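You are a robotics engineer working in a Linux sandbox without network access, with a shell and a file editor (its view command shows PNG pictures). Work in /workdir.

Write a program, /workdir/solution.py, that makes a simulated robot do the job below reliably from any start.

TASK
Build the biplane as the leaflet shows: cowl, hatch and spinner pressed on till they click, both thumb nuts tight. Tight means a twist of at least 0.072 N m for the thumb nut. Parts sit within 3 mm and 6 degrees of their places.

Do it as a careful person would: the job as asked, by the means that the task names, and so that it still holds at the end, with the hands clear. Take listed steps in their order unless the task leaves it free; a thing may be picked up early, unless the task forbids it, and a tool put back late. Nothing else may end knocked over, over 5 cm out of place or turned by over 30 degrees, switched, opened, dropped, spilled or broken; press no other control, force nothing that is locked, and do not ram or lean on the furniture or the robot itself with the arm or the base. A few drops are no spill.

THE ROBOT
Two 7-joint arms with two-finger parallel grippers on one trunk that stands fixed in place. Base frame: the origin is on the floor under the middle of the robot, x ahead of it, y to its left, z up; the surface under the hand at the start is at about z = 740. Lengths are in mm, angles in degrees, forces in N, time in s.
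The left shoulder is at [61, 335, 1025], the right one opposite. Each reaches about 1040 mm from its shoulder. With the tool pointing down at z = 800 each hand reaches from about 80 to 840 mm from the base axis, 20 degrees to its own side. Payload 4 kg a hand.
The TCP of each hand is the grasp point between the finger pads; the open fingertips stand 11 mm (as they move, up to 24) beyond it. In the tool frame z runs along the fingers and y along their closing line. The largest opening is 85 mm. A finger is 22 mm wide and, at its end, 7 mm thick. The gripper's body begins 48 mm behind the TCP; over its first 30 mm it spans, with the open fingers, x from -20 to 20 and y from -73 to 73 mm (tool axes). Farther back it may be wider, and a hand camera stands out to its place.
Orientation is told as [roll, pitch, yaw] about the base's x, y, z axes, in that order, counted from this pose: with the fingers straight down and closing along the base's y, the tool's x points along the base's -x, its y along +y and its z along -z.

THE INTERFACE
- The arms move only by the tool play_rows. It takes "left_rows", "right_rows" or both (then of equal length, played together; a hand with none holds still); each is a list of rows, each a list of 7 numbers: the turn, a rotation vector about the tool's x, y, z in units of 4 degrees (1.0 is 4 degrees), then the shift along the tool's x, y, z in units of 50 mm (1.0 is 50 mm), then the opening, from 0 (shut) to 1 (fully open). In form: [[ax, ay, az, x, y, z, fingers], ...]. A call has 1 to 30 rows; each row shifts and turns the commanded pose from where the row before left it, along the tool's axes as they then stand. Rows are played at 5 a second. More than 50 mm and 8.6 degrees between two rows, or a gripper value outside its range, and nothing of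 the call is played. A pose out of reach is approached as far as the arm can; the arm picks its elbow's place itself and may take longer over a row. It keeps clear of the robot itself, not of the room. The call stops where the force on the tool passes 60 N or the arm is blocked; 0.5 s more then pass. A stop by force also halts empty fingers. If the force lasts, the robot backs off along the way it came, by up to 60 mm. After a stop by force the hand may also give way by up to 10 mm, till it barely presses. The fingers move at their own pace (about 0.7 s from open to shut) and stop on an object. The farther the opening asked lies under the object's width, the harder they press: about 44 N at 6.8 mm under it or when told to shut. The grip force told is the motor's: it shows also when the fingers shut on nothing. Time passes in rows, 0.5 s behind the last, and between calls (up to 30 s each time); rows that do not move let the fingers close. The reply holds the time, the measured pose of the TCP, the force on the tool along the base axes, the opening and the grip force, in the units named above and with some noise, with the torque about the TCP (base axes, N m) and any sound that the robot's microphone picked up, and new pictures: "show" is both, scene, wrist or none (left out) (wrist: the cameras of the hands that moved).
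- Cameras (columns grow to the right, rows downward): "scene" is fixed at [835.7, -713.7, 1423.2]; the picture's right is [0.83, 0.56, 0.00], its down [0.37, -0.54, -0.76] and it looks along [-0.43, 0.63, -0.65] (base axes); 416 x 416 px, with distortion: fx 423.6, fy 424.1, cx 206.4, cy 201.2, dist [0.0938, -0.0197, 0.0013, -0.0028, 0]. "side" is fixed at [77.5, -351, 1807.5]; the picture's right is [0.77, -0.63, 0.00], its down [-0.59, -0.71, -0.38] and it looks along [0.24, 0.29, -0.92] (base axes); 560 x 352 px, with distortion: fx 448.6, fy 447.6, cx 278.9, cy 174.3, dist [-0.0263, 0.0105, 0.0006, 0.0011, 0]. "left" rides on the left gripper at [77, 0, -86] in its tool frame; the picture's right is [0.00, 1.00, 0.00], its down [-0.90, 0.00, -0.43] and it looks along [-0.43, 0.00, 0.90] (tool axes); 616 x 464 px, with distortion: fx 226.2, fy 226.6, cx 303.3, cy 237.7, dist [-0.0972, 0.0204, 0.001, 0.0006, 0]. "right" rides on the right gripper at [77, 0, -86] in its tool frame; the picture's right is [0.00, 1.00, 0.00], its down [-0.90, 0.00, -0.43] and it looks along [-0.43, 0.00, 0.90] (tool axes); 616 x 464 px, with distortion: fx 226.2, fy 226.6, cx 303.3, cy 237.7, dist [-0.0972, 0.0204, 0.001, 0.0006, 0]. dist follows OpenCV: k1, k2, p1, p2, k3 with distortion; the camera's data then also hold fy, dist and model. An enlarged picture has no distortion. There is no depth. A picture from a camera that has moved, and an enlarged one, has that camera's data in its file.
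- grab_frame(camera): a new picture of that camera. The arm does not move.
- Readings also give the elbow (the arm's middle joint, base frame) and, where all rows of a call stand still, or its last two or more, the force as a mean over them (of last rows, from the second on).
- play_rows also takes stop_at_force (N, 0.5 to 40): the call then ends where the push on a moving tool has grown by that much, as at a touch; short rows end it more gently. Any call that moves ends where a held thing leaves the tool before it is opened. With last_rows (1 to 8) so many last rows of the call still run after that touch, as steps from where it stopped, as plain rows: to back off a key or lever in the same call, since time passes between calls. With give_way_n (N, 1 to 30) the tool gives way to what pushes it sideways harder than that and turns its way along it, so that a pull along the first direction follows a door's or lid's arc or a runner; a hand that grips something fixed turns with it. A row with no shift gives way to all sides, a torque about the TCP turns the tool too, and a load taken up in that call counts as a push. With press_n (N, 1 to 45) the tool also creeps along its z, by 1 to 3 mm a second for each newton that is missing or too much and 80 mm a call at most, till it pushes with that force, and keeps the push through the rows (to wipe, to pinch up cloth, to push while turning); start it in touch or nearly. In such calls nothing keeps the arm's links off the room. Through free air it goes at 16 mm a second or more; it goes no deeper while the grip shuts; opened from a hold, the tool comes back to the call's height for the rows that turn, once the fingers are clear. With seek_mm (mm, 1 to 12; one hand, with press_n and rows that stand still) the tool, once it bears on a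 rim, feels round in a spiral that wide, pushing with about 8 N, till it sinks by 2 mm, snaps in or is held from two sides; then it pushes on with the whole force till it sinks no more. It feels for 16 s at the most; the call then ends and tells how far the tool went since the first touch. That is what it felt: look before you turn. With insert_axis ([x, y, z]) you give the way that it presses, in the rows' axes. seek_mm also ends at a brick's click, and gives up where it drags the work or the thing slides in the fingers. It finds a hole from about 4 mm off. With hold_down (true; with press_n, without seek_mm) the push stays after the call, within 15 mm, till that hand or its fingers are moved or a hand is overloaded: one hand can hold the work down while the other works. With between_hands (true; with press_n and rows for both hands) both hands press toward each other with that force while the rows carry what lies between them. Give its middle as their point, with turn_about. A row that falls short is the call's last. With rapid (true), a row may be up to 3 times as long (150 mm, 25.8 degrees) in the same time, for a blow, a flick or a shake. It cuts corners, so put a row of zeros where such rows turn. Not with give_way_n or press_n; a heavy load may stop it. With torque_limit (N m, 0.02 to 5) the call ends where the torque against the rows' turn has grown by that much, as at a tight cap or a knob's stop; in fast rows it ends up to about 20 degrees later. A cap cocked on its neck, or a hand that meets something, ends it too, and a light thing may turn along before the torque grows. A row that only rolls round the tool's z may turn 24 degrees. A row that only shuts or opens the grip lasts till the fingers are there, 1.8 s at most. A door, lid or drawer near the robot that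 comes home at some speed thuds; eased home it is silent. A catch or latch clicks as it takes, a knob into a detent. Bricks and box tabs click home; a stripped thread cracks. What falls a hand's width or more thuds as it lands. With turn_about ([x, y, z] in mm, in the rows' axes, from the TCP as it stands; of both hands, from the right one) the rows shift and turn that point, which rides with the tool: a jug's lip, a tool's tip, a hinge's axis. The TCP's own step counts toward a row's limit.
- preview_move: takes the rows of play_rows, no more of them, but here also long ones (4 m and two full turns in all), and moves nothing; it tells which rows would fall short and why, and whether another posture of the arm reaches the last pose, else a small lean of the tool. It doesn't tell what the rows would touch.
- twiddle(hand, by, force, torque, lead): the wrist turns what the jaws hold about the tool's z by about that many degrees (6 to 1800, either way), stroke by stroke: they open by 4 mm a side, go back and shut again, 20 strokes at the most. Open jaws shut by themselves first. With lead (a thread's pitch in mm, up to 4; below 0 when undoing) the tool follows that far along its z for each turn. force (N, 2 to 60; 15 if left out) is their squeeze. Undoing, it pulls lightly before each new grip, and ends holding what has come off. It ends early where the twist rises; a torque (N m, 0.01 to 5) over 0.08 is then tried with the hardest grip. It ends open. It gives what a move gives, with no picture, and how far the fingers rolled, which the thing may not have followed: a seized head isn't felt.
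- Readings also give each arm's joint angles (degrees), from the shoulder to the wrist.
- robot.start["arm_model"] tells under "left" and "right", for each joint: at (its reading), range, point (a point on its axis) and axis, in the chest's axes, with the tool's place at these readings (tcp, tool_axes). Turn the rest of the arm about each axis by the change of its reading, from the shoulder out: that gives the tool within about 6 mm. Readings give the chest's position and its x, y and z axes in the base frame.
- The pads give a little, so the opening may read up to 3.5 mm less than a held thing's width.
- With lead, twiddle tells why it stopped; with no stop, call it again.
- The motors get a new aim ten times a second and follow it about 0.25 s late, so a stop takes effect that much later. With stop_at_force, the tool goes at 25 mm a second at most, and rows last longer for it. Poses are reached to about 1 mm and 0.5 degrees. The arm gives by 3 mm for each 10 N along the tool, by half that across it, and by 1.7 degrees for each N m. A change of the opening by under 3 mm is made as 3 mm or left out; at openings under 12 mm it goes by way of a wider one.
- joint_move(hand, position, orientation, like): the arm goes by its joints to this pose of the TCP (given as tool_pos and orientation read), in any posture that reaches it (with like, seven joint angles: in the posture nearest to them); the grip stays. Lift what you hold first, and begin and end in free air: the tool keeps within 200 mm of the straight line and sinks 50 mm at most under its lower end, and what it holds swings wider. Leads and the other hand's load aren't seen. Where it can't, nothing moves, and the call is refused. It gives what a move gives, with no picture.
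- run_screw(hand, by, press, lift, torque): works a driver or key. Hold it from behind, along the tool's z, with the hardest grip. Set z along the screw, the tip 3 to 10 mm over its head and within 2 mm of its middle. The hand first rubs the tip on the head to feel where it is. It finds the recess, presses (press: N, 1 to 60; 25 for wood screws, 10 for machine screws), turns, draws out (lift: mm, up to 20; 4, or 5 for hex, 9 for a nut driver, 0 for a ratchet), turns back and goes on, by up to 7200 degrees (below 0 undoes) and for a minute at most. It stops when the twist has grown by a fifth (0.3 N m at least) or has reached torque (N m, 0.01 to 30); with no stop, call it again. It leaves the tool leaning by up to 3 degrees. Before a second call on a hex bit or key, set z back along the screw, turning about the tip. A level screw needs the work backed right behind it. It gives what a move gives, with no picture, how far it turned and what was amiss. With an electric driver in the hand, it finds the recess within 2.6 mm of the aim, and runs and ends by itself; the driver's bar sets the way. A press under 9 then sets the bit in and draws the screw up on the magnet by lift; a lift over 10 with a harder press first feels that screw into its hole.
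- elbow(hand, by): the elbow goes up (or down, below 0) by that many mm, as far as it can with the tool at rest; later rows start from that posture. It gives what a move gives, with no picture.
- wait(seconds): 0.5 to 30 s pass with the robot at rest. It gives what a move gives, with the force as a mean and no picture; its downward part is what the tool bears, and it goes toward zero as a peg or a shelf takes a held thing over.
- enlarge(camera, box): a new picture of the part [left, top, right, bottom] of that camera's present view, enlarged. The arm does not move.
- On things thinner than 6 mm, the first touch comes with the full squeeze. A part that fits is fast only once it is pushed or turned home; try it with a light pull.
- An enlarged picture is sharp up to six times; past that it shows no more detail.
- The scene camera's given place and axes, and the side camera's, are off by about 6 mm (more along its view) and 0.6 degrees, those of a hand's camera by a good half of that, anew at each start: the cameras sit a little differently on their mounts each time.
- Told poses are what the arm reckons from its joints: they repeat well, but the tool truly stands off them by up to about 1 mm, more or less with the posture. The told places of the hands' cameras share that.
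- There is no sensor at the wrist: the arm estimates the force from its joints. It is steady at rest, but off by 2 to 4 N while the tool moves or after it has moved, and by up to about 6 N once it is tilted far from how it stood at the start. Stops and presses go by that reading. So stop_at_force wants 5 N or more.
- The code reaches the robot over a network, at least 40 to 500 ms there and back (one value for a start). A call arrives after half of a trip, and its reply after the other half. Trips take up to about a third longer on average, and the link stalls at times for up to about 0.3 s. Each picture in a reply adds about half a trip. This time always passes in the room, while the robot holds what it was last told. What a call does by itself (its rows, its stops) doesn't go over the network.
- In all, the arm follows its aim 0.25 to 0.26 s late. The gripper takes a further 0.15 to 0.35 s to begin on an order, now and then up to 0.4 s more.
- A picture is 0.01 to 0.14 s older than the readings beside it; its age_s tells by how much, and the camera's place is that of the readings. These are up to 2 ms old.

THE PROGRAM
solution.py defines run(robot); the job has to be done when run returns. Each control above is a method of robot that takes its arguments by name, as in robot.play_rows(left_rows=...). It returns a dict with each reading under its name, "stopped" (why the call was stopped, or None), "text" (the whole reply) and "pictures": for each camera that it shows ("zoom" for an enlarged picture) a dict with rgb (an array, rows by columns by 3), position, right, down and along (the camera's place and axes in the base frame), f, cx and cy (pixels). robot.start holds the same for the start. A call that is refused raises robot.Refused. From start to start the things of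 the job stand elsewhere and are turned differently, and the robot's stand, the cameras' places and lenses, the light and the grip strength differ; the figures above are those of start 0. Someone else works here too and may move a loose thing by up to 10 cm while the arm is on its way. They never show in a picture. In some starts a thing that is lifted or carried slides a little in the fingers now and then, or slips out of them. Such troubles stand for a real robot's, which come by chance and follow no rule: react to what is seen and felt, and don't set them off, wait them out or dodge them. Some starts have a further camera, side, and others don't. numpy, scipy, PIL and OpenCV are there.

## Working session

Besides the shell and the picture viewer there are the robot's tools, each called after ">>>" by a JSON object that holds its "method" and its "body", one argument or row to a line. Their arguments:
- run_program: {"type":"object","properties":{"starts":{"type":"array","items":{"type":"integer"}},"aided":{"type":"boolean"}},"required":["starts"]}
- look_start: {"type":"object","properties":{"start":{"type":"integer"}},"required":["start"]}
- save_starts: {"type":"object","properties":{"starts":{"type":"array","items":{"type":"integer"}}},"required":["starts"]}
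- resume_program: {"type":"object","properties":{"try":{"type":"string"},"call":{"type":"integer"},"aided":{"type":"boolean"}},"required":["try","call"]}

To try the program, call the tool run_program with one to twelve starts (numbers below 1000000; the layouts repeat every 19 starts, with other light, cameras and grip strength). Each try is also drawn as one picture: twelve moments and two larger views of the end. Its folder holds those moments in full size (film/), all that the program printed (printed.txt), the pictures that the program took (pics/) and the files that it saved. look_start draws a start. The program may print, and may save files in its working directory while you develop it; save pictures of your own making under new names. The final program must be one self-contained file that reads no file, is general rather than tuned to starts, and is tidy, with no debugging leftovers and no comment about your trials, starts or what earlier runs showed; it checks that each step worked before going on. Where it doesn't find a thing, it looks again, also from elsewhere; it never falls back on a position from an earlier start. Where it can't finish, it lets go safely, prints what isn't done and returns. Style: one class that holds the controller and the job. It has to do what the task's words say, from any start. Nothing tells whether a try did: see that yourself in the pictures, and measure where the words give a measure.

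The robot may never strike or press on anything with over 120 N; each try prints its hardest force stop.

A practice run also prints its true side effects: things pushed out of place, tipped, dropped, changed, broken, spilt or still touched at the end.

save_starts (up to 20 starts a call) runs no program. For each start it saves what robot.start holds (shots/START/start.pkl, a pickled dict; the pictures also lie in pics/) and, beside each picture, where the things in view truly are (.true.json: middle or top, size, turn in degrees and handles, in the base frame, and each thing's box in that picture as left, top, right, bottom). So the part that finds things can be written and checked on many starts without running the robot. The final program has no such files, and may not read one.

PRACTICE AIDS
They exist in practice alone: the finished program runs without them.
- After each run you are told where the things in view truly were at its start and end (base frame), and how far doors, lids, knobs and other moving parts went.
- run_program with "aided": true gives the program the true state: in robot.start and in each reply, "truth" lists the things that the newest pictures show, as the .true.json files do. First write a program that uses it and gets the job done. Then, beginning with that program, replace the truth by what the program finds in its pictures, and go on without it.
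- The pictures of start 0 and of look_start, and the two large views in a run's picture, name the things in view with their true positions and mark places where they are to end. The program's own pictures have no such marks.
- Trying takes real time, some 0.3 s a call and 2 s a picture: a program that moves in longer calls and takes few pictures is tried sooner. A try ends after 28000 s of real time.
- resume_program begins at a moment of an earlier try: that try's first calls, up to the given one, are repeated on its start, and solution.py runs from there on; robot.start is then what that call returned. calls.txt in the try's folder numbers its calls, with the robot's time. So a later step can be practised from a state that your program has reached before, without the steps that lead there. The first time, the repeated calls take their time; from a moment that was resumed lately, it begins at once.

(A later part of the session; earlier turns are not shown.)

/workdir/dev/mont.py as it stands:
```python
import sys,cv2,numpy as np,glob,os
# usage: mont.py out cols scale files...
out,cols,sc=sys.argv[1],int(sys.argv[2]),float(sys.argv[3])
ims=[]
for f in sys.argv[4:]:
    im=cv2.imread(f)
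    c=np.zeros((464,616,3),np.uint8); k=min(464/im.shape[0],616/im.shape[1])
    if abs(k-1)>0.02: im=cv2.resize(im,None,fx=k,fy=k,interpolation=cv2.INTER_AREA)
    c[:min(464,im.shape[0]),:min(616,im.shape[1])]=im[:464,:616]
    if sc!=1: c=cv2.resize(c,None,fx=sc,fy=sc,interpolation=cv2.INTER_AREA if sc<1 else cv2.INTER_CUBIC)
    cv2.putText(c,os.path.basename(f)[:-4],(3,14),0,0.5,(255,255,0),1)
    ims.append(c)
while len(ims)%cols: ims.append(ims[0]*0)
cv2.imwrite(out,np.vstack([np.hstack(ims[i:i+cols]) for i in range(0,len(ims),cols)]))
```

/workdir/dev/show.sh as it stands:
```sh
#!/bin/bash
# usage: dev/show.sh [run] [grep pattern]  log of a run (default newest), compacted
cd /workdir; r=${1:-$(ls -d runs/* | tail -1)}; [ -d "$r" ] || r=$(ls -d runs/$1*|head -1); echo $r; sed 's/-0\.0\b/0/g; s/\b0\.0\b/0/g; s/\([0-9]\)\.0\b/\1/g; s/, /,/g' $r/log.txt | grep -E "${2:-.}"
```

```bash
cd /workdir && for s in 133 134 137 138 141 144; do dev/show.sh 033_start$s | sed -n '/MOUNT spinner/,/DONE spinner/p' | grep -v "fuselage\|motor\|watch\|fingers right [0-9][0-9]" | cut -c1-170 | head -24; done
```

```text
[588s c357] ==== MOUNT spinner
[598s c362] PLAN spinner right grip [-12,0,-4,0,0,0] gap 16 from [-52.2,-340,30,0,-3.5,0] lean 3 to [-94.3,1,44,0,0,0] 1.3s
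[605s c365] fit79 spinner 0.29 doubt 0.40 d [0.2,-2,0,0,0,-0.6]
[605s c365] fit80 spinner 0.33 doubt 0.65 d [0.2,-2,0,0.3,-0.2,-1]
[605s c365] !! TROUBLE spinner RuntimeError('the spinner is not where it was')
[626s c378] PLANE [-0.5,0.6,0,0,0,0] True
[635s c386] rec83 spinner 0.94 [-55.7,-339.4,12.9,-28.6,-34.1,-8.8] awk 35 3.0s
[635s c386] NO PLAN spinner 0.8s
[635s c390] PLAN spinner right grip [-14,0,3,0,150,0] gap 16 from [-55.7,-339.4,12.9,-171.3,-0.6,-53.8] lean 5 to None 0.0s
[665s c393] fit84 spinner 0.97 doubt 0.26 d [-0.3,0.1,0,0,0,0]
[670s c396] fingers right 0 -> 15.6 41.6
[670s c396] way out [-15,-4,3]
[681s c399] LAY DOWN spinner
[694s c404] push stopped left [0.2,0.4,-4.6] dF [-3,0,2] w 15.6
[694s c404] RELEASE spinner at [-11,-240.3,9.3,180,0.5,-0.2] awk 0
[710s c414] rec85 spinner 0.78 [-12.7,-246.4,8.1,179.8,-7.2,0] awk 0 1.0s
[710s c416] PLAN spinner right grip [-12,0,4,-180,0,0] gap 16 from [-12.7,-246.4,8.1,-179.9,7.2,0] lean 0 to [-95.8,0.6,44,180,0,0] 1.0s
[718s c419] fit86 spinner 0.92 doubt 0.23 d [-0.3,0,0,0,0,0.8]
[723s c422] fingers right 0 -> 16 41.6
[734s c430] fit89 spinner 0.64 doubt 0.30 d [1.1,0.2,-2.9,0,-0.2,0]
[734s c430] fit90 spinner 0.62 doubt 0.26 d [1.3,0.3,-3.2,0,1,-0.1]
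[734s c430] fit91 spinner 0.60 doubt 0.22 d [0,0,0,0,0,0]
[734s c430] fit92 spinner 0.80 doubt 0.17 d [-0.7,-0.1,0.1,0,-1.2,0]
[734s c430] fit93 spinner 0.82 doubt 0.15 d [0,0,0,0,0,0]
[503s c352] ==== MOUNT spinner
[508s c356] PLAN spinner right grip [-12,0,-6,0,0,0] gap 16 from [-52.2,-340,30,0,-3.5,0] lean 4 to [-95.4,-2.7,44,0,0,-0.5] 1.1s
[514s c359] fit82 spinner 1.00 doubt 0.25 d [0,-0.7,0,0,0,0.1]
[519s c362] fingers right 0 -> 16 23.8
[519s c362] way out [-18,0,0]
[538s c372] fit85 spinner 0.71 doubt 0.18 d [0.3,0.2,-2.9,0,-2.1,0]
[538s c372] fit86 spinner 0.74 doubt 0.17 d [0.3,0.2,-2.8,0,-4.7,0]
[538s c372] fit87 spinner 0.74 doubt 0.17 d [0,0,0,0,-0.2,0]
[538s c372] fit88 spinner 0.76 doubt 0.17 d [0.2,0.3,-2.6,0,7.2,0]
[538s c372] fit89 spinner 0.77 doubt 0.17 d [0,0,0,0,0.2,0]
[538s c372] fit90 spinner 0.52 doubt 0.29 d [2.4,0,-6.4,0,-2.1,0.1]
[538s c372] fit91 spinner 0.52 doubt 0.24 d [0,0,0,0,0.1,0]
[538s c372] fit92 spinner 0.62 doubt 0.29 d [0.6,0.2,-3,0,3,0]
[538s c372] fit93 spinner 0.58 doubt 0.27 d [0,0,-0.1,0,0.2,0]
[538s c372] fit94 spinner 0.34 doubt 0.58 d [-11.9,-0.1,5.6,0,-2.1,0]
[538s c372] fit95 spinner 0.36 doubt 0.38 d [-0.4,0,-0.8,0,-0.7,0]
[538s c372] !! TROUBLE spinner RuntimeError('the spinner lies askew in the fingers')
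[540s c373] fingers left 91 -> 85 0.1
[544s c376] LAY DOWN spinner
[557s c381] push stopped left [-1.1,0.4,-4.3] dF [0,0,0] w 15.6
[557s c381] RELEASE spinner at [-49.8,-240.5,10.3,0,-6.5,-0.5] awk 7
[583s c395] PLANE [0.2,-1.2,0,0,0,0] True
[591s c403] rec98 spinner 0.95 [-49.2,-240.4,10,-8.9,-12.6,-1.3] awk 24 2.0s
[591s c405] PLAN spinner right grip [-12,0,-4,0,0,0] gap 16 from [-49.2,-240.4,10,0.1,-12.6,-0.3] lean 13 to [-95.1,-1.2,44,0,0,0] 0.9s
[552s c324] ==== MOUNT spinner
[563s c330] PLAN spinner right grip [-12,0,-4,0,0,0] gap 16 from [-52.2,-340,30,0,-3.5,0] lean 3 to [-94.7,1.4,44,0,0,0] 1.2s
[570s c333] fit76 spinner 1.00 doubt 0.24 d [-1.2,0.1,0,0,0,0.5]
[576s c336] fingers right 0 -> 16 42.8
[576s c336] way out [-18,0,0]
[596s c347] fit79 spinner 0.54 doubt 0.33 d [-0.2,-0.1,-0.3,0,-0.7,0]
[596s c347] fit80 spinner 0.80 doubt 0.18 d [0,0,0.5,0,-9.6,0.1]
[596s c347] fit81 spinner 0.86 doubt 0.14 d [0,-0.1,0,0,-0.2,0]
[596s c347] fit82 spinner 0.79 doubt 0.18 d [0,0.1,0.7,0,2.5,0]
[596s c347] fit83 spinner 0.80 doubt 0.15 d [0,0,0,0,0.1,0]
[596s c347] fit84 spinner 0.62 doubt 0.35 d [2,0.1,-3.9,0,-2.7,0]
[596s c347] fit85 spinner 0.54 doubt 0.27 d [-0.5,0.1,0.5,0,0,0]
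[596s c347] fit86 spinner 0.68 doubt 0.24 d [-0.2,0.3,1.5,0,11.3,0]
[596s c347] fit87 spinner 0.68 doubt 0.22 d [0,0.1,0,0,0.3,0]
[596s c347] fit88 spinner 0.43 doubt 0.74 d [1.1,-0.2,-5.9,0,-4.5,0.1]
[596s c347] fit89 spinner 0.45 doubt 0.31 d [-0.1,0,0,0,0,0]
[596s c347] !! TROUBLE spinner RuntimeError('the spinner lies askew in the fingers')
[599s c348] fingers left 91.3 -> 85.3 0.1
[604s c351] LAY DOWN spinner
[617s c356] push stopped left [-0.7,-0.7,-5.2] dF [0,-2,0] w 16
[617s c356] RELEASE spinner at [-30.2,-239.2,9.2,0.2,5.3,0] awk 6
[646s c370] PLANE [0.7,0.5,0,0,0,0] True
[668s c381] rec92 spinner 0.93 [-34.3,-239.4,10.4,35,-13.7,-0.5] awk 20 2.7s
[668s c383] PLAN spinner right grip [-12,0,4,-180,0,0] gap 16 from [-34.3,-239.4,10.4,178,-7.2,19.7] lean 13 to [-94.6,0.5,44,180,0,0] 1.1s
[488s c320] ==== MOUNT spinner
[498s c325] PLAN spinner right grip [-12,0,-6,0,0,0] gap 16 from [-52.2,-340,30,0,-3.5,0] lean 3 to [-95.1,-0.2,44,0,0,0.1] 1.0s
[505s c328] fit65 spinner 1.00 doubt 0.25 d [1.2,0,0,0,0,0.3]
[511s c331] fingers right 0 -> 16 39.9
[511s c331] way out [-18,0,0]
   c332 play_rows {'right hand out of reach,approached as far as the arm can': 'row 3 (row 3: joint 4,7 at its end (1 is at the shoulder); short by 3 mm and 0 degrees)'}
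   c336 play_rows {'right hand out of reach,approached as far as the arm can': 'row 8 (row 8: joint 1 at its end (1 is at the shoulder); short by 8 mm and 8 degrees)'}
[526s c337] !! NOT ARRIVED right [-22.05,-89.5,-113.74,0.42,-0.7,93.96] None
[526s c337] !! TROUBLE spinner RuntimeError('the arm did not get to the plane')
[526s c337] LAY DOWN spinner
[538s c342] push stopped left [-0.3,-0.6,-4.5] dF [0,2,0] w 16
[538s c342] RELEASE spinner at [-40.3,-248.5,8.4,-0.1,0.1,-93.7] awk 0
[563s c355] PLANE [0.4,-0.7,0,0,0,0.1] True
[584s c366] rec68 spinner 0.95 [-36.7,-247.5,10.5,-32,10.8,-91.1] awk 17 2.2s
[584s c370] PLAN spinner right grip [-12,0,-4,0,0,0] gap 16 from [-36.7,-247.5,10.5,-10.9,-10.5,-89.7] lean 14 to [-94.9,-0.8,44,30,0,0.1] 1.0s
[592s c373] fit69 spinner 0.98 doubt 0.33 d [-0.3,0.3,0,0,0,-0.1]
[597s c376] fingers right 0 -> 15.7 40.2
[609s c384] fit72 spinner 0.93 doubt 0.18 d [0.5,-0.5,-1,0,0.4,0]
[611s c385] feed clearance 0.69
[620s c392] push stopped left [5.9,-0.4,-0.4] dF [-4,-1,1] w 15.7
   c408 play_rows {'heard': 'snap'}
[634s c408] press True -1.7/1 -1.7/2 -1.4/3 -1.4/3 -1.2/5 -1.2/6 -1/5 -0.9/7 -0.8/7 -0.6/7 -0.4/8 -0.3/9 -0.1/9 0.3/11 0.5/11 1.5/12
[635s c409] RELEASE spinner rel seat [1.2,0.3,1.2,30.1,-1.7,0.7]
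[636s c410] !! PATH right -0.22 0 hand of 6
[616s c364] ==== MOUNT spinner
[627s c369] PLAN spinner right grip [-12,0,-6,0,0,0] gap 16 from [-52.2,-340,30,0,-3.5,0] lean 4 to [-94.9,-1.8,44,0,0,0] 1.1s
[633s c372] fit80 spinner 1.00 doubt 0.24 d [-0.5,0.3,0,0,0,0.2]
[638s c375] fingers right 0 -> 16.1 37.6
[638s c375] way out [-18,0,0]
[659s c385] fit83 spinner 0.70 doubt 0.29 d [1,-0.4,-1.4,0,-0.9,0]
[659s c385] fit84 spinner 0.84 doubt 0.20 d [-0.4,-0.5,0.5,0,-11.7,0.1]
[659s c385] fit85 spinner 0.82 doubt 0.17 d [0,-0.1,0,0,-0.3,0]
[659s c385] fit86 spinner 0.79 doubt 0.20 d [-0.5,-0.4,0.6,0,0.2,0]
[659s c385] fit87 spinner 0.78 doubt 0.17 d [0,-0.1,0,0,0.1,0]
[659s c385] fit88 spinner 0.65 doubt 0.27 d [2.4,-0.4,-4,0,-3.3,0]
[659s c385] fit89 spinner 0.63 doubt 0.29 d [-0.5,0,0.5,0,0.1,0]
[659s c385] fit90 spinner 0.66 doubt 0.25 d [-0.7,-0.3,0.3,0,4.3,0]
[659s c385] fit91 spinner 0.66 doubt 0.20 d [0,0,0,0,0.2,0]
[659s c385] fit92 spinner 0.42 doubt 0.64 d [0.7,-0.1,-4.7,0,-3.7,0]
[659s c385] fit93 spinner 0.50 doubt 0.25 d [0.5,0.1,-0.7,0,-0.2,0]
[659s c385] !! TROUBLE spinner RuntimeError('the spinner lies askew in the fingers')
[662s c386] fingers left 91.1 -> 85.1 0.1
[667s c389] LAY DOWN spinner
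[680s c394] push stopped left [1.1,0,-5.5] dF [0,0,0] w 16.1
[680s c394] RELEASE spinner at [-31.9,-240.1,9.5,-0.2,2.8,-0.4] awk 3
[709s c408] PLANE [0.6,-2.5,0,0,0,-0.1] True
[732s c419] rec96 spinner 0.77 [-35,-241.2,8.1,179.9,-4.6,0] awk 0 0.8s
[732s c421] PLAN spinner right grip [-12,0,6,-180,0,0] gap 16 from [-35,-241.2,8.1,-179.9,4.6,0] lean 0 to [-94.7,-2.3,44,180,-0.2,0] 0.9s
[850s c456] ==== MOUNT spinner
[862s c461] PLAN spinner right grip [-12,0,-6,0,0,0] gap 16 from [-52.2,-340,30,0,-3.5,0] lean 4 to [-95.2,-1.2,44,0,0,-0.1] 1.2s
[869s c464] fit76 spinner 0.98 doubt 0.26 d [-0.7,0.3,0,0,0,0.5]
[874s c467] fingers right 0 -> 16.1 21.4
[874s c467] way out [-18,0,0]
   c468 play_rows {'right hand out of reach,approached as far as the arm can': 'row 3 (row 3: joint 4,7 at its end (1 is at the shoulder); short by 3 mm and 0 degrees)'}
   c472 play_rows {'right hand out of reach,approached as far as the arm can': 'row 8 (row 8: joint 1 at its end (1 is at the shoulder); short by 6 mm and 7 degrees)'}
[891s c473] !! NOT ARRIVED right [-23.56,-87.01,-114.5,0.41,-0.54,92.97] None
[891s c473] !! TROUBLE spinner RuntimeError('the arm did not get to the plane')
[891s c473] LAY DOWN spinner
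[904s c478] push stopped left [-0.8,0.3,-5] dF [0,0,1] w 16.1
[904s c478] RELEASE spinner at [-39.7,-249.4,9,0,0.2,-93.1] awk 0
[929s c491] PLANE [0.1,-0.7,0,0,0,0] True
[951s c502] rec79 spinner 0.75 [-40.8,-248.5,8,121.1,-133.2,0] awk 0 1.0s
[951s c506] PLAN spinner right grip [-12,0,6,-180,0,0] gap 16 from [-40.8,-248.5,8,-121.1,133.2,0] lean 0 to [-95.2,-0.7,44,-150,0,0] 1.1s
[958s c509] fit80 spinner 0.88 doubt 0.24 d [-0.3,-0.3,0,0,0,-0.7]
[964s c512] fingers right 0 -> 15.6 21.9
[976s c520] fit83 spinner 0.78 doubt 0.28 d [0.8,0,-1.4,0,-1.8,0]
[978s c521] feed clearance 0.5
[989s c528] push stopped left [6.2,0,0.1] dF [-2,0,0] w 15.6
   c542 play_rows {'heard': 'snap'}
[1002s c542] press True -2/1 -1.9/1 -1.7/2 -1.5/4 -1.3/4 -1.2/4 -0.8/3 -0.7/4 -0.4/6 -0.3/6 0/7 0.1/7 0.2/8 0.8/8
[1003s c543] RELEASE spinner rel seat [0.7,0.8,-0.1,-149.8,-0.6,-2.7]
[1008s c548] fit86 spinner 0.76 doubt 0.22 d [-0.9,-0.3,0.9,0,0.2,0.1]
```

```bash
cd /workdir && python3 dev/mont.py tmp/m.png 4 0.62 runs/033_start134/f085_spinner_0.jpg runs/033_start134/f085_spinner_1.jpg runs/033_start134/f089_spinner_0.jpg runs/033_start134/f089_spinner_1.jpg runs/033_start137/f079_spinner_0.jpg runs/033_start137/f079_spinner_1.jpg runs/033_start137/f081_spinner_0.jpg runs/033_start137/f081_spinner_1.jpg runs/033_start141/f083_spinner_0.jpg runs/033_start141/f083_spinner_1.jpg runs/033_start141/f085_spinner_0.jpg runs/033_start141/f085_spinner_1.jpg; for r in runs/031_* runs/033_*; do echo -n "$r: "; dev/show.sh $r | sed -n '/MOUNT motor/,/DONE motor/p' | grep -E "push|wiggle" | sed 's/.*\] push/push/; s/.*\] wiggle/wiggle/; s/ w .*//' | tr '\n' ';'; echo; done | cut -c1-220
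```

```text
runs/031_start101: push stopped left [0.2,0.1,-4.4] dF [0,0,1];
runs/031_start102: push stopped left [-0.6,0.1,-36.5] dF [0,-1,0];wiggle 1.6 [-0.4,0.4,-3] [0,-1,-2];push stopped left [0.1,-0.2,-4.5] dF [1,2,3];
runs/031_start106: push stopped left [-0.1,0.4,-4.6] dF [1,1,2];
runs/031_start110: push stopped left [-0.1,-0.4,-4.3] dF [0,-1,0];
runs/031_start113: push stopped left [0,0.2,-4.7] dF [1,-3,-2];
runs/031_start118: push stopped left [0,0,-4.8] dF [-1,1,1];
runs/031_start123: push stopped left [0.4,0.1,-4] dF [-1,2,-1];
runs/031_start128: 
runs/033_start133: push stopped left [0.4,0.2,-4.4] dF [1,-3,1];
runs/033_start134: push stopped left [0,0.4,-4.4] dF [0,1,1];
runs/033_start135: push stopped left [0.1,0,-21.3] dF [-1,1,0];wiggle 0.6 [0.2,0.2,-2] [1,0,0];push stopped left [-0.5,-0.3,-17.9] dF [0,0,0];push stopped left [0.1,0.1,-34.8] dF [0,0,0];wiggle 1.6 [0,0.6,-2.3] [0,-2,0];
runs/033_start136: push stopped left [0.5,0.6,-4.5] dF [1,0,0];
runs/033_start137: push stopped left [-0.4,0.3,-3.6] dF [-1,-3,4];
runs/033_start138: push stopped left [0.2,0,-4.7] dF [-1,1,-1];
runs/033_start139: push stopped left [0.1,0.5,-4.2] dF [-1,-1,0];
runs/033_start140: push stopped left [0,-0.4,-5.2] dF [1,-1,0];
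runs/033_start141: push stopped left [-0.1,0.5,-4] dF [0,2,1];
runs/033_start142: push stopped left [0,-0.4,-4] dF [0,2,0];
runs/033_start144: push stopped left [0,-0.3,-13.4] dF [0,0,0];wiggle 0.6 [0.3,0,-2] [0,-1,1];push free left [-0.1,0.3,-2.6] dF [1,-1,2];
runs/033_start151: push stopped left [0.3,0.3,-4.9] dF [0,0,1];
```

View /workdir/tmp/m.png

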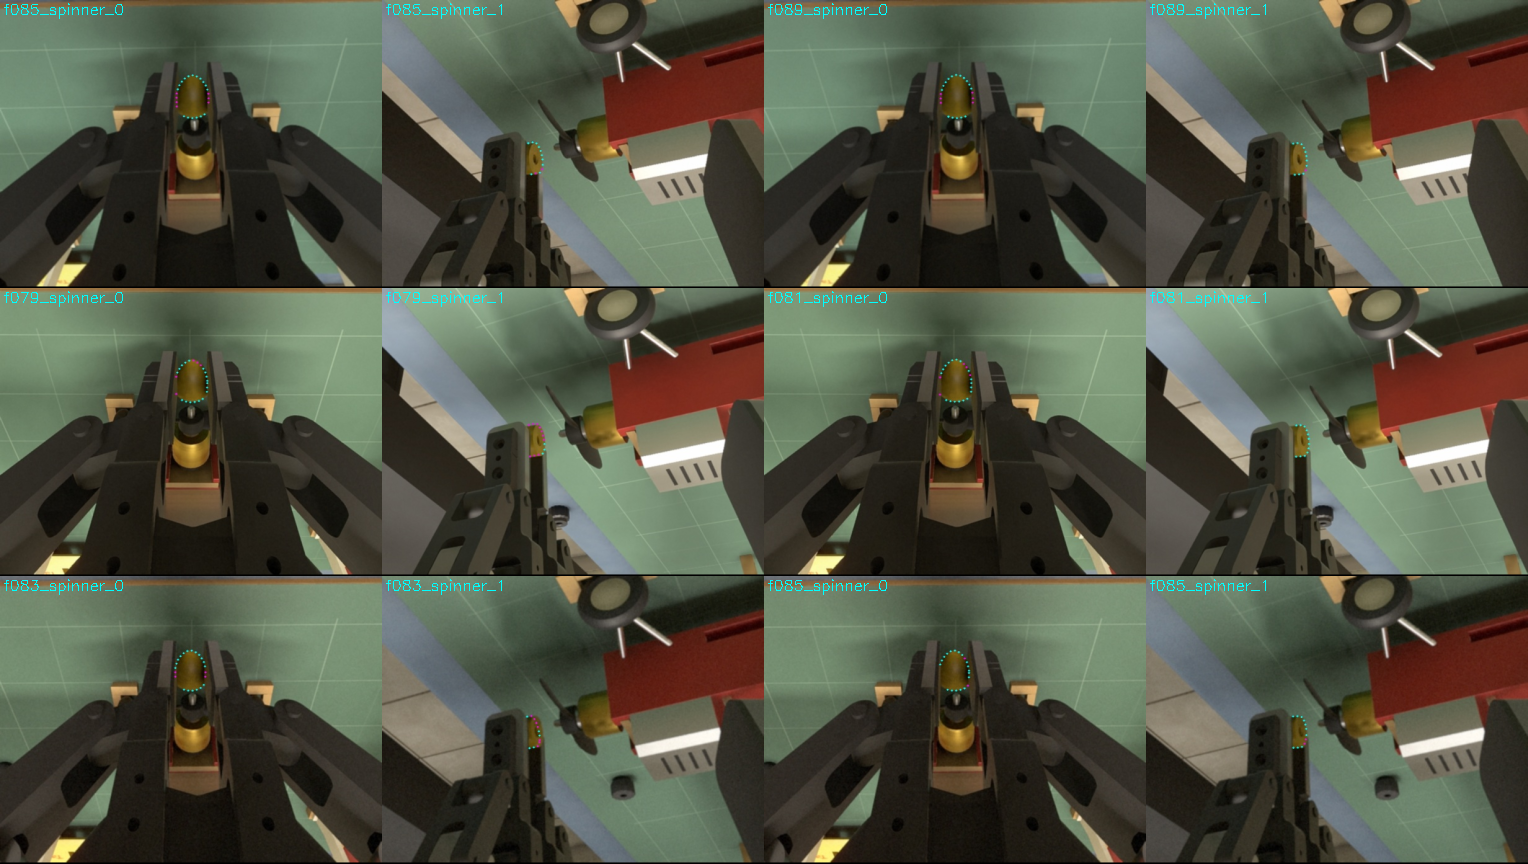

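```bash
cd /workdir && dev/show.sh 033_start133 | sed -n '/MOUNT left wing/,$p' | grep -v "watch\|fingers [a-z]* [0-9][0-9]\|feed clear\|CHECK" | cut -c1-170 | head -84
```

```text
[940s c569] ==== MOUNT left wing
[946s c573] PLAN left wing left grip [5,68,-4,0,0,-90] gap 16 from [158.7,239.3,12,0,0,0] lean 0 to [1.5,19.9,25,0,0,-0.1] 2.2s
[956s c577] fit124 left wing 0.98 doubt 0.08 d [0.5,-0.2,0.3,0,-0.1,0]
[962s c580] fingers left 0 -> 58 41.9
[972s c588] fit125 fuselage 0.00 doubt inf d [0,0,0,0,0,0]
[972s c588] fit126 fuselage 0.83 doubt 0.19 d [-1.8,0,0.5,0.1,0,0]
[972s c588] fit127 left wing 0.79 doubt 0.07 d [0,-0.3,-0.9,0.5,-0.2,0.4]
[986s c596] push stopped left [-0.4,-5.8,0] dF [-1,-1,0] w 58
[987s c597] RELEASE left wing rel seat [-0.1,-3.2,0.6,0,-0.1,-0.4]
[991s c602] fit128 fuselage 0.93 doubt 1.50 d [0,-3.2,0.1,-0.1,-0.1,-0.4]
[991s c602] fit129 fuselage 0.87 doubt 0.16 d [-0.9,-2.9,0,0,0,-0.3]
[991s c602] fit130 left wing 0.93 doubt 0.07 d [1.3,-0.2,-0.8,-1.2,-0.4,0]
[991s c602] ==== DONE left wing True rel seat [1.4,-0.3,0.3,-1.2,-0.4,0]
[991s c602] ==== MOUNT right wing
[1005s c606] PLAN right wing right grip [5,-68,-4,0,0,90] gap 10 from [79,-239.2,12,0,0,0] lean 0 to [-1.4,-20.9,25,0,0,-0.4] 8.8s
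[1009s c609] fit131 right wing 0.98 doubt 0.09 d [-0.7,0.5,0.3,0,0,0]
[1015s c612] fingers right 0 -> 58 41.7
[1025s c620] fit132 fuselage 0.00 doubt inf d [0,0,0,0,0,0]
[1025s c620] fit133 fuselage 0.83 doubt 0.19 d [1.8,-0.1,-0.1,0,-0.1,-0.1]
[1025s c620] fit134 right wing 0.80 doubt 0.06 d [-0.3,0,0,0.4,0,0]
[1039s c628] push stopped left [0.4,7.1,-0.8] dF [-1,1,1] w 58
[1040s c629] RELEASE right wing rel seat [-0.6,1.8,0.5,-0.1,-0.2,0.2]
[1044s c634] fit135 fuselage 0.83 doubt 0.47 d [0,3,0.1,0.1,-0.1,0.3]
[1044s c634] fit136 fuselage 0.85 doubt 0.18 d [0.6,2.7,-0.1,0,0,0.4]
[1044s c634] fit137 right wing 0.99 doubt 0.06 d [-0.2,-1.4,-1.4,1.5,0.1,0.2]
[1044s c634] ==== DONE right wing True rel seat [-0.4,-1.4,0.3,1.6,0,0.2]
[1044s c634] ==== MOUNT left strut
[1050s c638] PLAN left strut left grip [0,0,42,0,0,0] gap 16 from [97,135,8,0,0,0] lean 0 to [0.8,109,33,0,0,-0.1] 1.2s
[1056s c641] fit138 left strut 0.89 doubt 0.21 d [1,0.1,0,0.1,0,-0.4]
[1061s c644] fingers left 0 -> 4 37.6
[1070s c652] fit139 left wing 1.00 doubt 0.09 d [-1.6,0.1,0.3,-0.1,-0.2,0.3]
[1070s c652] fit140 left wing 0.99 doubt 0.84 d [-3.3,0.1,0.1,-0.1,0.1,0.3]
[1070s c652] fit141 left strut 0.87 doubt 0.20 d [2.7,-0.3,-0.9,-0.2,0.3,-0.2]
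[1079s c659] push free left [-0.3,-0.2,-0.8] dF [0,1,3] w 4
[1080s c661] fit142 left wing 0.99 doubt 0.20 d [0,-1,0.5,-2.5,0,0.2]
[1084s c666] fit143 left wing 1.00 doubt 0.09 d [-0.4,-0.3,0,-0.1,-0.1,-0.1]
[1084s c666] fit144 left wing 1.00 doubt 0.83 d [-1.7,-0.4,-0.1,0,0.1,0]
[1084s c666] fit145 left strut 0.90 doubt 0.18 d [-0.2,-0.1,-0.3,-0.1,-0.2,0]
[1093s c673] push free left [-0.3,0,-1] dF [0,3,0] w 4
[1094s c675] fit146 left wing 1.00 doubt 0.26 d [0.2,-1.3,0.1,-1.4,-0.1,-0.4]
[1098s c680] fit147 left wing 1.00 doubt 0.09 d [1.8,-0.1,-0.1,0.1,-0.1,-0.6]
[1098s c680] fit148 left wing 1.00 doubt 0.83 d [0.1,-0.4,-0.2,-0.1,0.1,-0.5]
[1098s c680] fit149 left strut 0.90 doubt 0.19 d [0.4,-0.1,0,-0.1,-0.2,0]
[1108s c687] push free left [0.5,0.7,-0.2] dF [2,-2,2] w 4
[1108s c689] fit150 left wing 1.00 doubt 0.21 d [0.2,-1.2,0.7,-2.9,0.1,0.5]
[1111s c691] !! TROUBLE left strut RuntimeError('the left strut does not go home')
[1114s c693] LAY DOWN left strut
[1127s c698] push stopped left [0,1.2,-5.3] dF [-2,0,2] w 4
[1127s c698] RELEASE left strut at [-128,338.9,12.8,0.3,45.1,0.1] awk 45
[1150s c711] fit151 fuselage 0.95 doubt 0.18 d [-0.8,-1.1,0.2,0,0,0.2]
[1150s c711] fit152 fuselage 0.95 doubt 0.18 d [0,0,0,0,0,0]
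[1150s c711] PLANE [-0.5,-0.4,0,0,0,0] True
[1170s c722] rec153 left strut 0.90 [-117.2,339.2,14.9,-0.1,90.1,0] awk 90 1.8s
[1170s c724] PLAN left strut left grip [5,0,47,0,-30,0] gap 16 from [-117.2,339.2,14.8,-0.1,90,0.1] lean 60 to [-0.5,107.6,33,0,0,0] 1.0s
[1188s c728] fit154 left strut 0.89 doubt 0.34 d [0.4,0.1,-0.1,0.1,0,-0.1]
[1193s c731] fingers left 0 -> 5.6 39.6
   c735 play_rows {'heard': 'thud'}
[1214s c742] fit155 left wing 0.14 doubt 0.29 d [-0.4,1.2,-0.1,0,0,0]
[1214s c742] fit156 left wing 0.20 doubt 0.96 d [-1.3,0,0,0,0,0]
[1214s c742] fit157 left wing 0.24 doubt 0.41 d [-0.6,4.9,0,0,0,5.1]
[1214s c742] fit158 left wing 0.34 doubt 1.14 d [-3,5.8,0.1,0,0,3.5]
[1214s c742] !! TROUBLE left strut RuntimeError('the left wing is not to be seen in its place')
[1218s c744] LAY DOWN left strut
[1242s c751] push free left [-1.5,-0.5,-0.8] dF [2,-1,1] w 4
[1242s c751] RELEASE left strut at [-136.6,340.2,9.5,-0.2,74.9,0.4] awk 75
[1265s c764] fit159 fuselage 0.24 doubt 0.40 d [10.4,-0.7,0.8,1.5,1.1,7.1]
[1265s c764] fit160 fuselage 0.28 doubt 0.37 d [-0.9,2.3,-0.5,0.8,0.4,-0.7]
[1265s c764] fit161 fuselage 0.30 doubt 0.46 d [5.4,-5.2,0.4,1.1,0.6,1.7]
[1265s c764] fit162 fuselage 0.27 doubt 0.37 d [2.7,-0.1,0.3,-0.2,0.3,0.1]
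[1265s c764] fit163 fuselage 0.38 doubt 0.32 d [11.7,14.4,1.2,-1.2,0.8,2.1]
[1265s c764] fit164 fuselage 0.53 doubt 0.22 d [0.1,4.5,1,0.4,0.1,-1.7]
[1265s c764] fit165 fuselage 0.29 doubt 0.36 d [-3.5,7.6,0,-2.1,-0.6,-0.3]
[1265s c764] fit166 fuselage 0.29 doubt 0.31 d [0.5,0.2,0.1,0,-0.4,0.4]
[1265s c764] fit167 fuselage 0.37 doubt 0.26 d [14,13.4,1.5,-2.4,0.5,-8.2]
[1265s c764] fit168 fuselage 0.66 doubt 0.16 d [0.5,5,1.3,-0.8,0.6,-3.4]
[1265s c764] PLANE [7.5,22.1,2.6,-3.3,0.5,8.4] False
[1275s c768] fingers right 0 -> 38 41.8
[1275s c768] !! PATH right -1.07 7 hand of 8
[1277s c769] !! PATH right -8.97 8 hand of 19
[1286s c772] push stopped left [-0.4,0.3,-7.4] dF [0,1,3] w 38
[1302s c782] fit169 fuselage 0.90 doubt 0.19 d [0.8,-0.7,-4.4,-3.3,0.3,-1]
[1302s c782] fit170 fuselage 0.90 doubt 0.19 d [0,0,-0.1,0,0,0]
[1302s c782] PLANE [0.8,-1.3,2.3,-3.3,0.7,-0.8] False
[1311s c786] fingers right 0 -> 38 40.6
```

```bash
cd /workdir && sed -n '731,742p' runs/033_start133/calls.txt | cut -c1-220; ls runs/033_start133/ | grep -v "^f[0-9]\|state"; python3 dev/mont.py tmp/m.png 3 0.8 runs/033_start133/f141_leftstrut_0.jpg runs/033_start133/f141_leftstrut_1.jpg runs/033_start133/f142_leftwing_0.jpg runs/033_start133/f154_leftstrut_0.jpg runs/033_start133/f155_leftwing_0.jpg runs/033_start133/f156_leftwing_0.jpg
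```

```text
731 1193.1 s play_rows
732 1195.3 s play_rows
733 1195.4 s preview_move
734 1195.5 s preview_move
735 1202.4 s play_rows
736 1209.0 s play_rows
737 1210.7 s play_rows
738 1210.9 s preview_move
739 1213.3 s play_rows
740 1214.4 s wait
741 1214.5 s enlarge
742 1214.8 s enlarge
calls.txt
film
film.png
log.txt
pics
printed.txt
solution.py
wide.pkl
```

View /workdir/tmp/m.png

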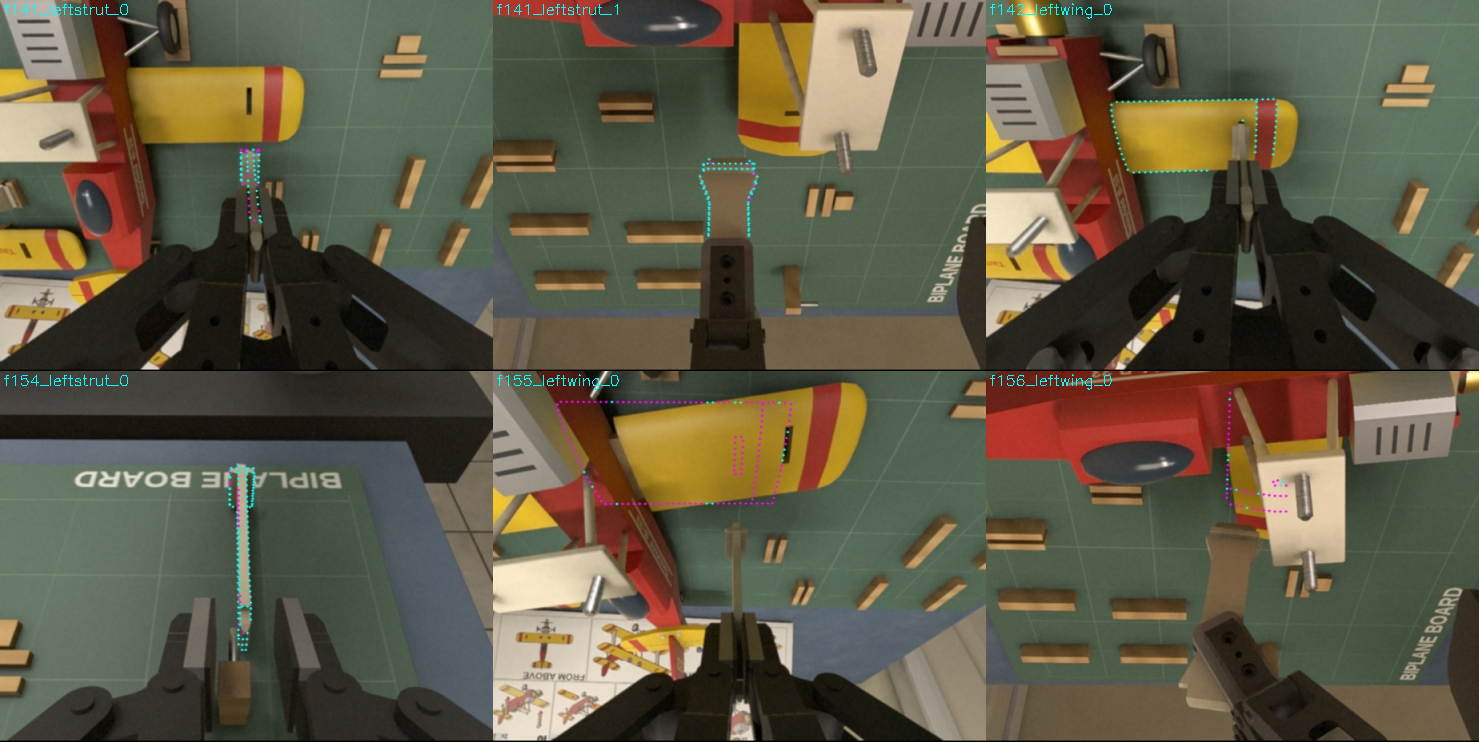

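```bash
cd /workdir && dev/show.sh 033_start139 | sed -n '/MOUNT left wing/,/DONE left wing/p' | grep -v "watch\|fingers [a-z]* [0-9][0-9]\|feed clear\|CHECK" | cut -c1-150 | head -40; for s in 138 139; do dev/show.sh 033_start$s | sed -n '/MOUNT right strut/,$p' | grep -v "watch\|fingers [a-z]* [0-9][0-9]\|feed clear\|CHECK\|PLAN" | cut -c1-150 | head -23; done; for r in runs/031_* runs/033_*; do echo -n "$r: "; dev/show.sh $r | grep -E "DONE (upper|right wing|left wing)" | sed 's/.*DONE//; s/True rel seat//' | tr '\n' ';'; echo; done | cut -c10-220
```

```text
[807s c470] ==== MOUNT left wing
[829s c474] PLAN left nut right grip [0,0,4,0,0,0] gap 16 from [52.3,-167,-0.1,0,0,-142.1] lean 0 to None 0.1s
[836s c477] fit92 left nut 0.66 doubt 0.17 d [-0.9,-0.3,0,0,0,-0.1]
[836s c477] fit93 left nut 0.79 doubt 0.33 d [-0.5,-0.1,0.2,1.8,-1.8,-0.2]
[842s c480] fingers right 0 -> 17.6 23.6
[845s c481] LAY DOWN left nut
[858s c486] push stopped left [0,-1.1,-4.2] dF [2,0,1] w 17.6
[858s c486] RELEASE left nut at [-80,-219,0.2,0.1,-0.2,-142.4] awk 0
[874s c496] rec94 left nut 0.80 [-80.8,-219.2,-0.2,0.2,0,132.2] awk 0 1.7s
[884s c500] PLAN left wing left grip [5,68,-4,0,0,-90] gap 16 from [158.7,239.3,12,0,0,0] lean 0 to [-0.4,21.5,25,0,0,0.3] 2.3s
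[889s c503] fit95 left wing 0.98 doubt 0.09 d [-1.8,1.5,0.3,0,0,0.2]
[895s c506] fingers left 0 -> 58.1 23.5
[906s c514] fit96 fuselage 0.00 doubt inf d [0,0,0,0,0,0]
[906s c514] fit97 fuselage 0.92 doubt 0.17 d [0.3,-2.3,0.6,-0.1,0.2,0]
[906s c514] fit98 left wing 0.94 doubt 0.06 d [-1.3,0.5,0.1,-0.5,0.5,0.1]
[919s c522] push stopped left [-1,-20.7,-0.4] dF [2,1,-1] w 57.7
[925s c523] wiggle 0.6 [-0.7,0.4,-0.2] [-1,2,2]
[930s c524] push free left [-1.3,-0.3,-1.1] dF [2,-1,0] w 58.1
[931s c525] RELEASE left wing rel seat [1.6,-9.4,1.6,-0.3,0.4,0.3]
[935s c530] fit99 fuselage 0.90 doubt 1.50 d [0,0.2,-0.1,-0.1,-0.1,-0.4]
[935s c530] fit100 fuselage 0.93 doubt 0.16 d [-0.8,-0.9,0.3,0.1,0.2,-0.7]
[935s c530] fit101 left wing 0.44 doubt 0.13 d [0.7,2.2,-2.7,-3.3,0.7,-0.3]
[935s c530] fit102 left wing 0.43 doubt 0.12 d [-1.4,1.3,-6.3,-6.3,-6.7,1.4]
[945s c536] fit103 fuselage 1.00 doubt 0.44 d [0.6,0,-0.6,0.1,0,-0.1]
[945s c536] fit104 left wing 0.40 doubt 0.94 d [-0.2,1.4,-3.1,-3.2,0.2,-0.2]
[945s c536] fit105 left wing 0.61 doubt 0.69 d [-1.1,1.1,-9.3,-9.9,-0.1,0.9]
[945s c536] !! TROUBLE left wing RuntimeError('the left wing does not sit in its place')
[966s c549] fit106 fuselage 0.96 doubt 0.16 d [-0.2,1.6,0.1,0.1,-0.1,0.2]
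[966s c549] fit107 fuselage 0.97 doubt 0.16 d [0,0,0,0,0,0]
[966s c549] PLANE [-0.8,0.9,0,0,0,-0.3] True
[966s c551] PLAN left wing left grip [5,68,-4,0,0,-90] gap 16 from [-0.7,19.5,25,-9.8,-0.1,0.5] lean 10 to [-0.7,19.9,25,0,0,-0.3] 1.9s
[977s c554] fit108 left wing 0.69 doubt 0.13 d [-0.3,-0.9,0,-0.1,0,0.1]
[977s c554] fit109 left wing 0.68 doubt 0.15 d [-0.3,-0.9,-0.1,-0.3,-0.1,0.1]
[984s c557] fingers left 0 -> 58.1 23.9
[984s c557] way out [0,20,0]
[996s c566] fit110 fuselage 0.00 doubt inf d [0,0,0,0,0,0]
[996s c566] fit111 fuselage 0.91 doubt 0.17 d [-0.4,-1.2,0.3,0.1,0.1,0]
[996s c566] fit112 left wing 0.50 doubt 0.09 d [-0.3,0.5,2.2,-0.2,1.8,0.1]
[996s c566] fit113 left wing 0.94 doubt 0.06 d [13.5,0.5,0.6,-0.3,-0.4,-0.1]
[996s c566] fit114 left wing 0.94 doubt 0.06 d [0,0,0,0,0,0]
[904s c579] ==== MOUNT right strut
[915s c588] fit112 right strut 0.99 doubt 0.21 d [-0.9,1.5,0,-0.1,-0.1,0.5]
[921s c591] fingers right 0 -> 3.8 36
[935s c599] fit113 right wing 1.00 doubt 0.09 d [1,-1.5,0,0,0,0]
[935s c599] fit114 right wing 0.90 doubt 0.83 d [0.8,-0.9,0.3,0.1,0,0.1]
[935s c599] fit115 right strut 0.88 doubt 0.14 d [0.8,-0.5,-1.2,0.3,0.1,-0.1]
[944s c606] push free left [-0.1,-0.1,0.2] dF [0,0,1] w 3.8
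[945s c608] fit116 right wing 0.99 doubt 0.19 d [-0.2,0.2,0.1,0.5,-0.2,0.4]
[945s c608] RELEASE right strut rel seat [0.7,-3,-1,0.3,1.9,-179.7]
[950s c613] fit117 right wing 0.99 doubt 0.11 d [0.5,-0.1,-0.2,0,-0.1,0.4]
[950s c613] fit118 right wing 0.98 doubt 0.86 d [0.7,0.4,-0.2,0,0,0.6]
[950s c613] fit119 right strut 0.90 doubt 0.07 d [0.6,-0.2,-0.6,0.4,0.3,-0.3]
[950s c613] ==== DONE right strut True rel seat [1,-2.6,-2.5,0,3,-179.7]
[950s c613] ==== MOUNT upper wing
[969s c638] fit120 upper wing 1.00 doubt 0.11 d [0.3,1.8,0.1,-0.2,0,0.2]
[975s c641] fingers right 0 -> 57.9 39.2
[985s c649] fit121 fuselage 0.96 doubt 0.27 d [-0.8,1.2,0.3,-0.1,0,0]
[985s c649] fit122 fuselage 0.91 doubt 0.61 d [-0.5,1,0.4,-0.1,-0.2,-0.1]
[985s c649] fit123 upper wing 0.94 doubt 0.09 d [0.3,-0.5,-0.7,0.4,-0.5,-0.4]
[999s c657] push stopped left [0.1,0,-4.4] dF [-1,0,-2] w 57.9
[1000s c658] RELEASE upper wing rel seat [0.1,0.3,0.6,-0.1,-0.2,-0.1]
[1004s c663] fit124 fuselage 0.90 doubt 0.45 d [0,-0.1,0.1,0,-0.1,-0.1]
[1004s c663] fit125 fuselage 0.89 doubt 0.61 d [0.1,0.3,0.7,-0.3,-0.2,-0.1]
[1205s c688] ==== MOUNT right strut
[1218s c695] fit148 right strut 0.81 doubt 0.23 d [-0.4,0.5,0,0.1,0,-0.4]
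[1224s c698] fingers right 0 -> 3.9 20.3
[1235s c706] fit149 right wing 1.00 doubt 0.09 d [0.3,0.1,0.6,0.1,-0.2,-0.1]
[1235s c706] fit150 right wing 1.00 doubt 0.85 d [1,0,0.1,-0.1,0,0.1]
[1235s c706] fit151 right strut 0.97 doubt 0.18 d [-0.8,0,0.1,0,0.3,0.1]
[1246s c713] push free left [-0.2,0.3,0.8] dF [-2,1,0] w 3.9
[1247s c715] fit152 right wing 0.99 doubt 0.20 d [-0.2,-0.6,-0.1,-0.3,-0.2,-0.2]
[1247s c715] RELEASE right strut rel seat [-2.1,-1.7,-1.3,1.8,0.2,-1.1]
[1253s c720] fit153 right wing 0.99 doubt 0.11 d [-0.8,-0.4,0,-0.1,-0.2,-0.4]
[1253s c720] fit154 right wing 0.99 doubt 0.87 d [0,0.5,-0.2,0,0,-0.1]
[1253s c720] fit155 right strut 0.93 doubt 0.06 d [0.5,0.3,-1,-0.2,0.2,0.5]
[1253s c720] ==== DONE right strut True rel seat [-2,-1,-2.7,1.7,0.1,-1.3]
[1253s c720] ==== MOUNT upper wing
[1264s c727] fit156 upper wing 1.00 doubt 0.10 d [0.4,0.4,0.7,0.1,0,-0.1]
[1272s c730] fingers right 0 -> 58.1 23.7
[1282s c738] fit157 fuselage 0.94 doubt 0.16 d [1.2,-0.8,0.1,0,0,-0.3]
[1282s c738] fit158 fuselage 0.91 doubt 0.58 d [1.1,0.7,-0.5,0,0.1,-0.2]
[1282s c738] fit159 upper wing 0.89 doubt 0.11 d [0.4,0.3,-1.7,-0.9,0.1,0]
[1298s c746] push stopped left [-0.5,-0.1,-5.1] dF [-2,0,2] w 57.7
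[1299s c747] RELEASE upper wing rel seat [0.4,0,1.2,-0.2,-0.1,-0.1]
[1304s c752] fit160 fuselage 0.95 doubt 0.46 d [-0.5,0.3,0.1,0,-0.1,0]
[1304s c752] fit161 fuselage 0.93 doubt 0.59 d [0,0.9,-0.6,0,0.1,0.2]
start101: 
start102:  left wing  [-0.6,-0.4,1.4,-1.4,0.1,0.1]; right wing  [0.6,0.4,0.1,0.3,-0.8,-0.4]; upper wing  [0.3,0.3,0.8,-0.1,-0.4,-0.1];
start106:  left wing  [-0.9,-0.7,0.8,-1.1,0.9,-0.5]; right wing  [0.2,0.7,1.1,1.2,-0.6,-0.1]; upper wing  [-0.6,0.6,0.7,0.3,-0.3,0.3];
start110:  left wing  [1.4,1.5,0.4,-1.8,-0.3,0.5]; right wing  [-1.4,-0.9,1,1.3,-0.2,-1]; upper wing  [0.5,-0.1,0.6,-0.2,0.1,0.1];
start113: 
start118: 
start123: 
start128: 
start133:  left wing  [1.4,-0.3,0.3,-1.2,-0.4,0]; right wing  [-0.4,-1.4,0.3,1.6,0,0.2];
start134:  left wing  [-1.3,-0.3,0.8,-1.2,-0.3,-0.5]; right wing  [0.5,0.9,1,1.2,1.1,0.8]; upper wing  [-0.2,0.7,0.5,-0.2,-0.5,0.1];
start135: 
start136:  left wing  [0.2,-0.1,1,-0.6,-0.2,0]; right wing  [-0.9,0.6,1.9,1.5,0.3,0.1]; upper wing  [-1.2,1,1.1,0,-0.7,-0.2];
start137:  left wing  [-0.3,0.4,0.7,-1.8,-0.3,-0.1]; right wing  [-0.5,-0.2,0.6,1,0.3,0.5]; upper wing  [0.2,0.7,0.8,0,-0.7,0];
start138:  left wing  [0.1,-0.3,0.8,-1.1,0.1,-0.1]; right wing  [0.3,-2.4,0.6,1.5,-0.2,0.2];
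start139:  left wing  [0.1,0.9,0.2,-1.4,-0.4,0.6]; right wing  [-0.2,-1.1,0.4,1.8,0.4,-1.3];
start140:  left wing  [-0.4,0,1.3,-0.9,0.1,0.2]; right wing  [0.4,0.3,0.6,1,-0.2,-0.3]; upper wing  [-1.2,1.1,0.7,-0.1,-0.5,-0.4];
start141:  left wing  [0.3,-0.9,1.5,-1.6,-1.2,-0.3]; right wing  [-0.2,0.7,0.3,0.7,-0.9,-0.1]; upper wing  [-0.4,0.3,1.2,0.2,-0.4,0.5];
start142:  left wing  [-0.2,0.3,0.4,-1.1,0.3,0.3]; right wing  [0.1,-0.1,0.9,1.5,-0.4,-0.3]; upper wing  [0.7,0.7,0.3,0.1,0,0.1];
start144: 
start151:  left wing  [-0.5,0.6,0.4,-1.8,-0.5,0.2]; right wing  [-0.3,0.3,-0.1,1,-0.4,-0.3]; upper wing  [-0.1,0.1,0.4,0,-0.5,0.1];
```

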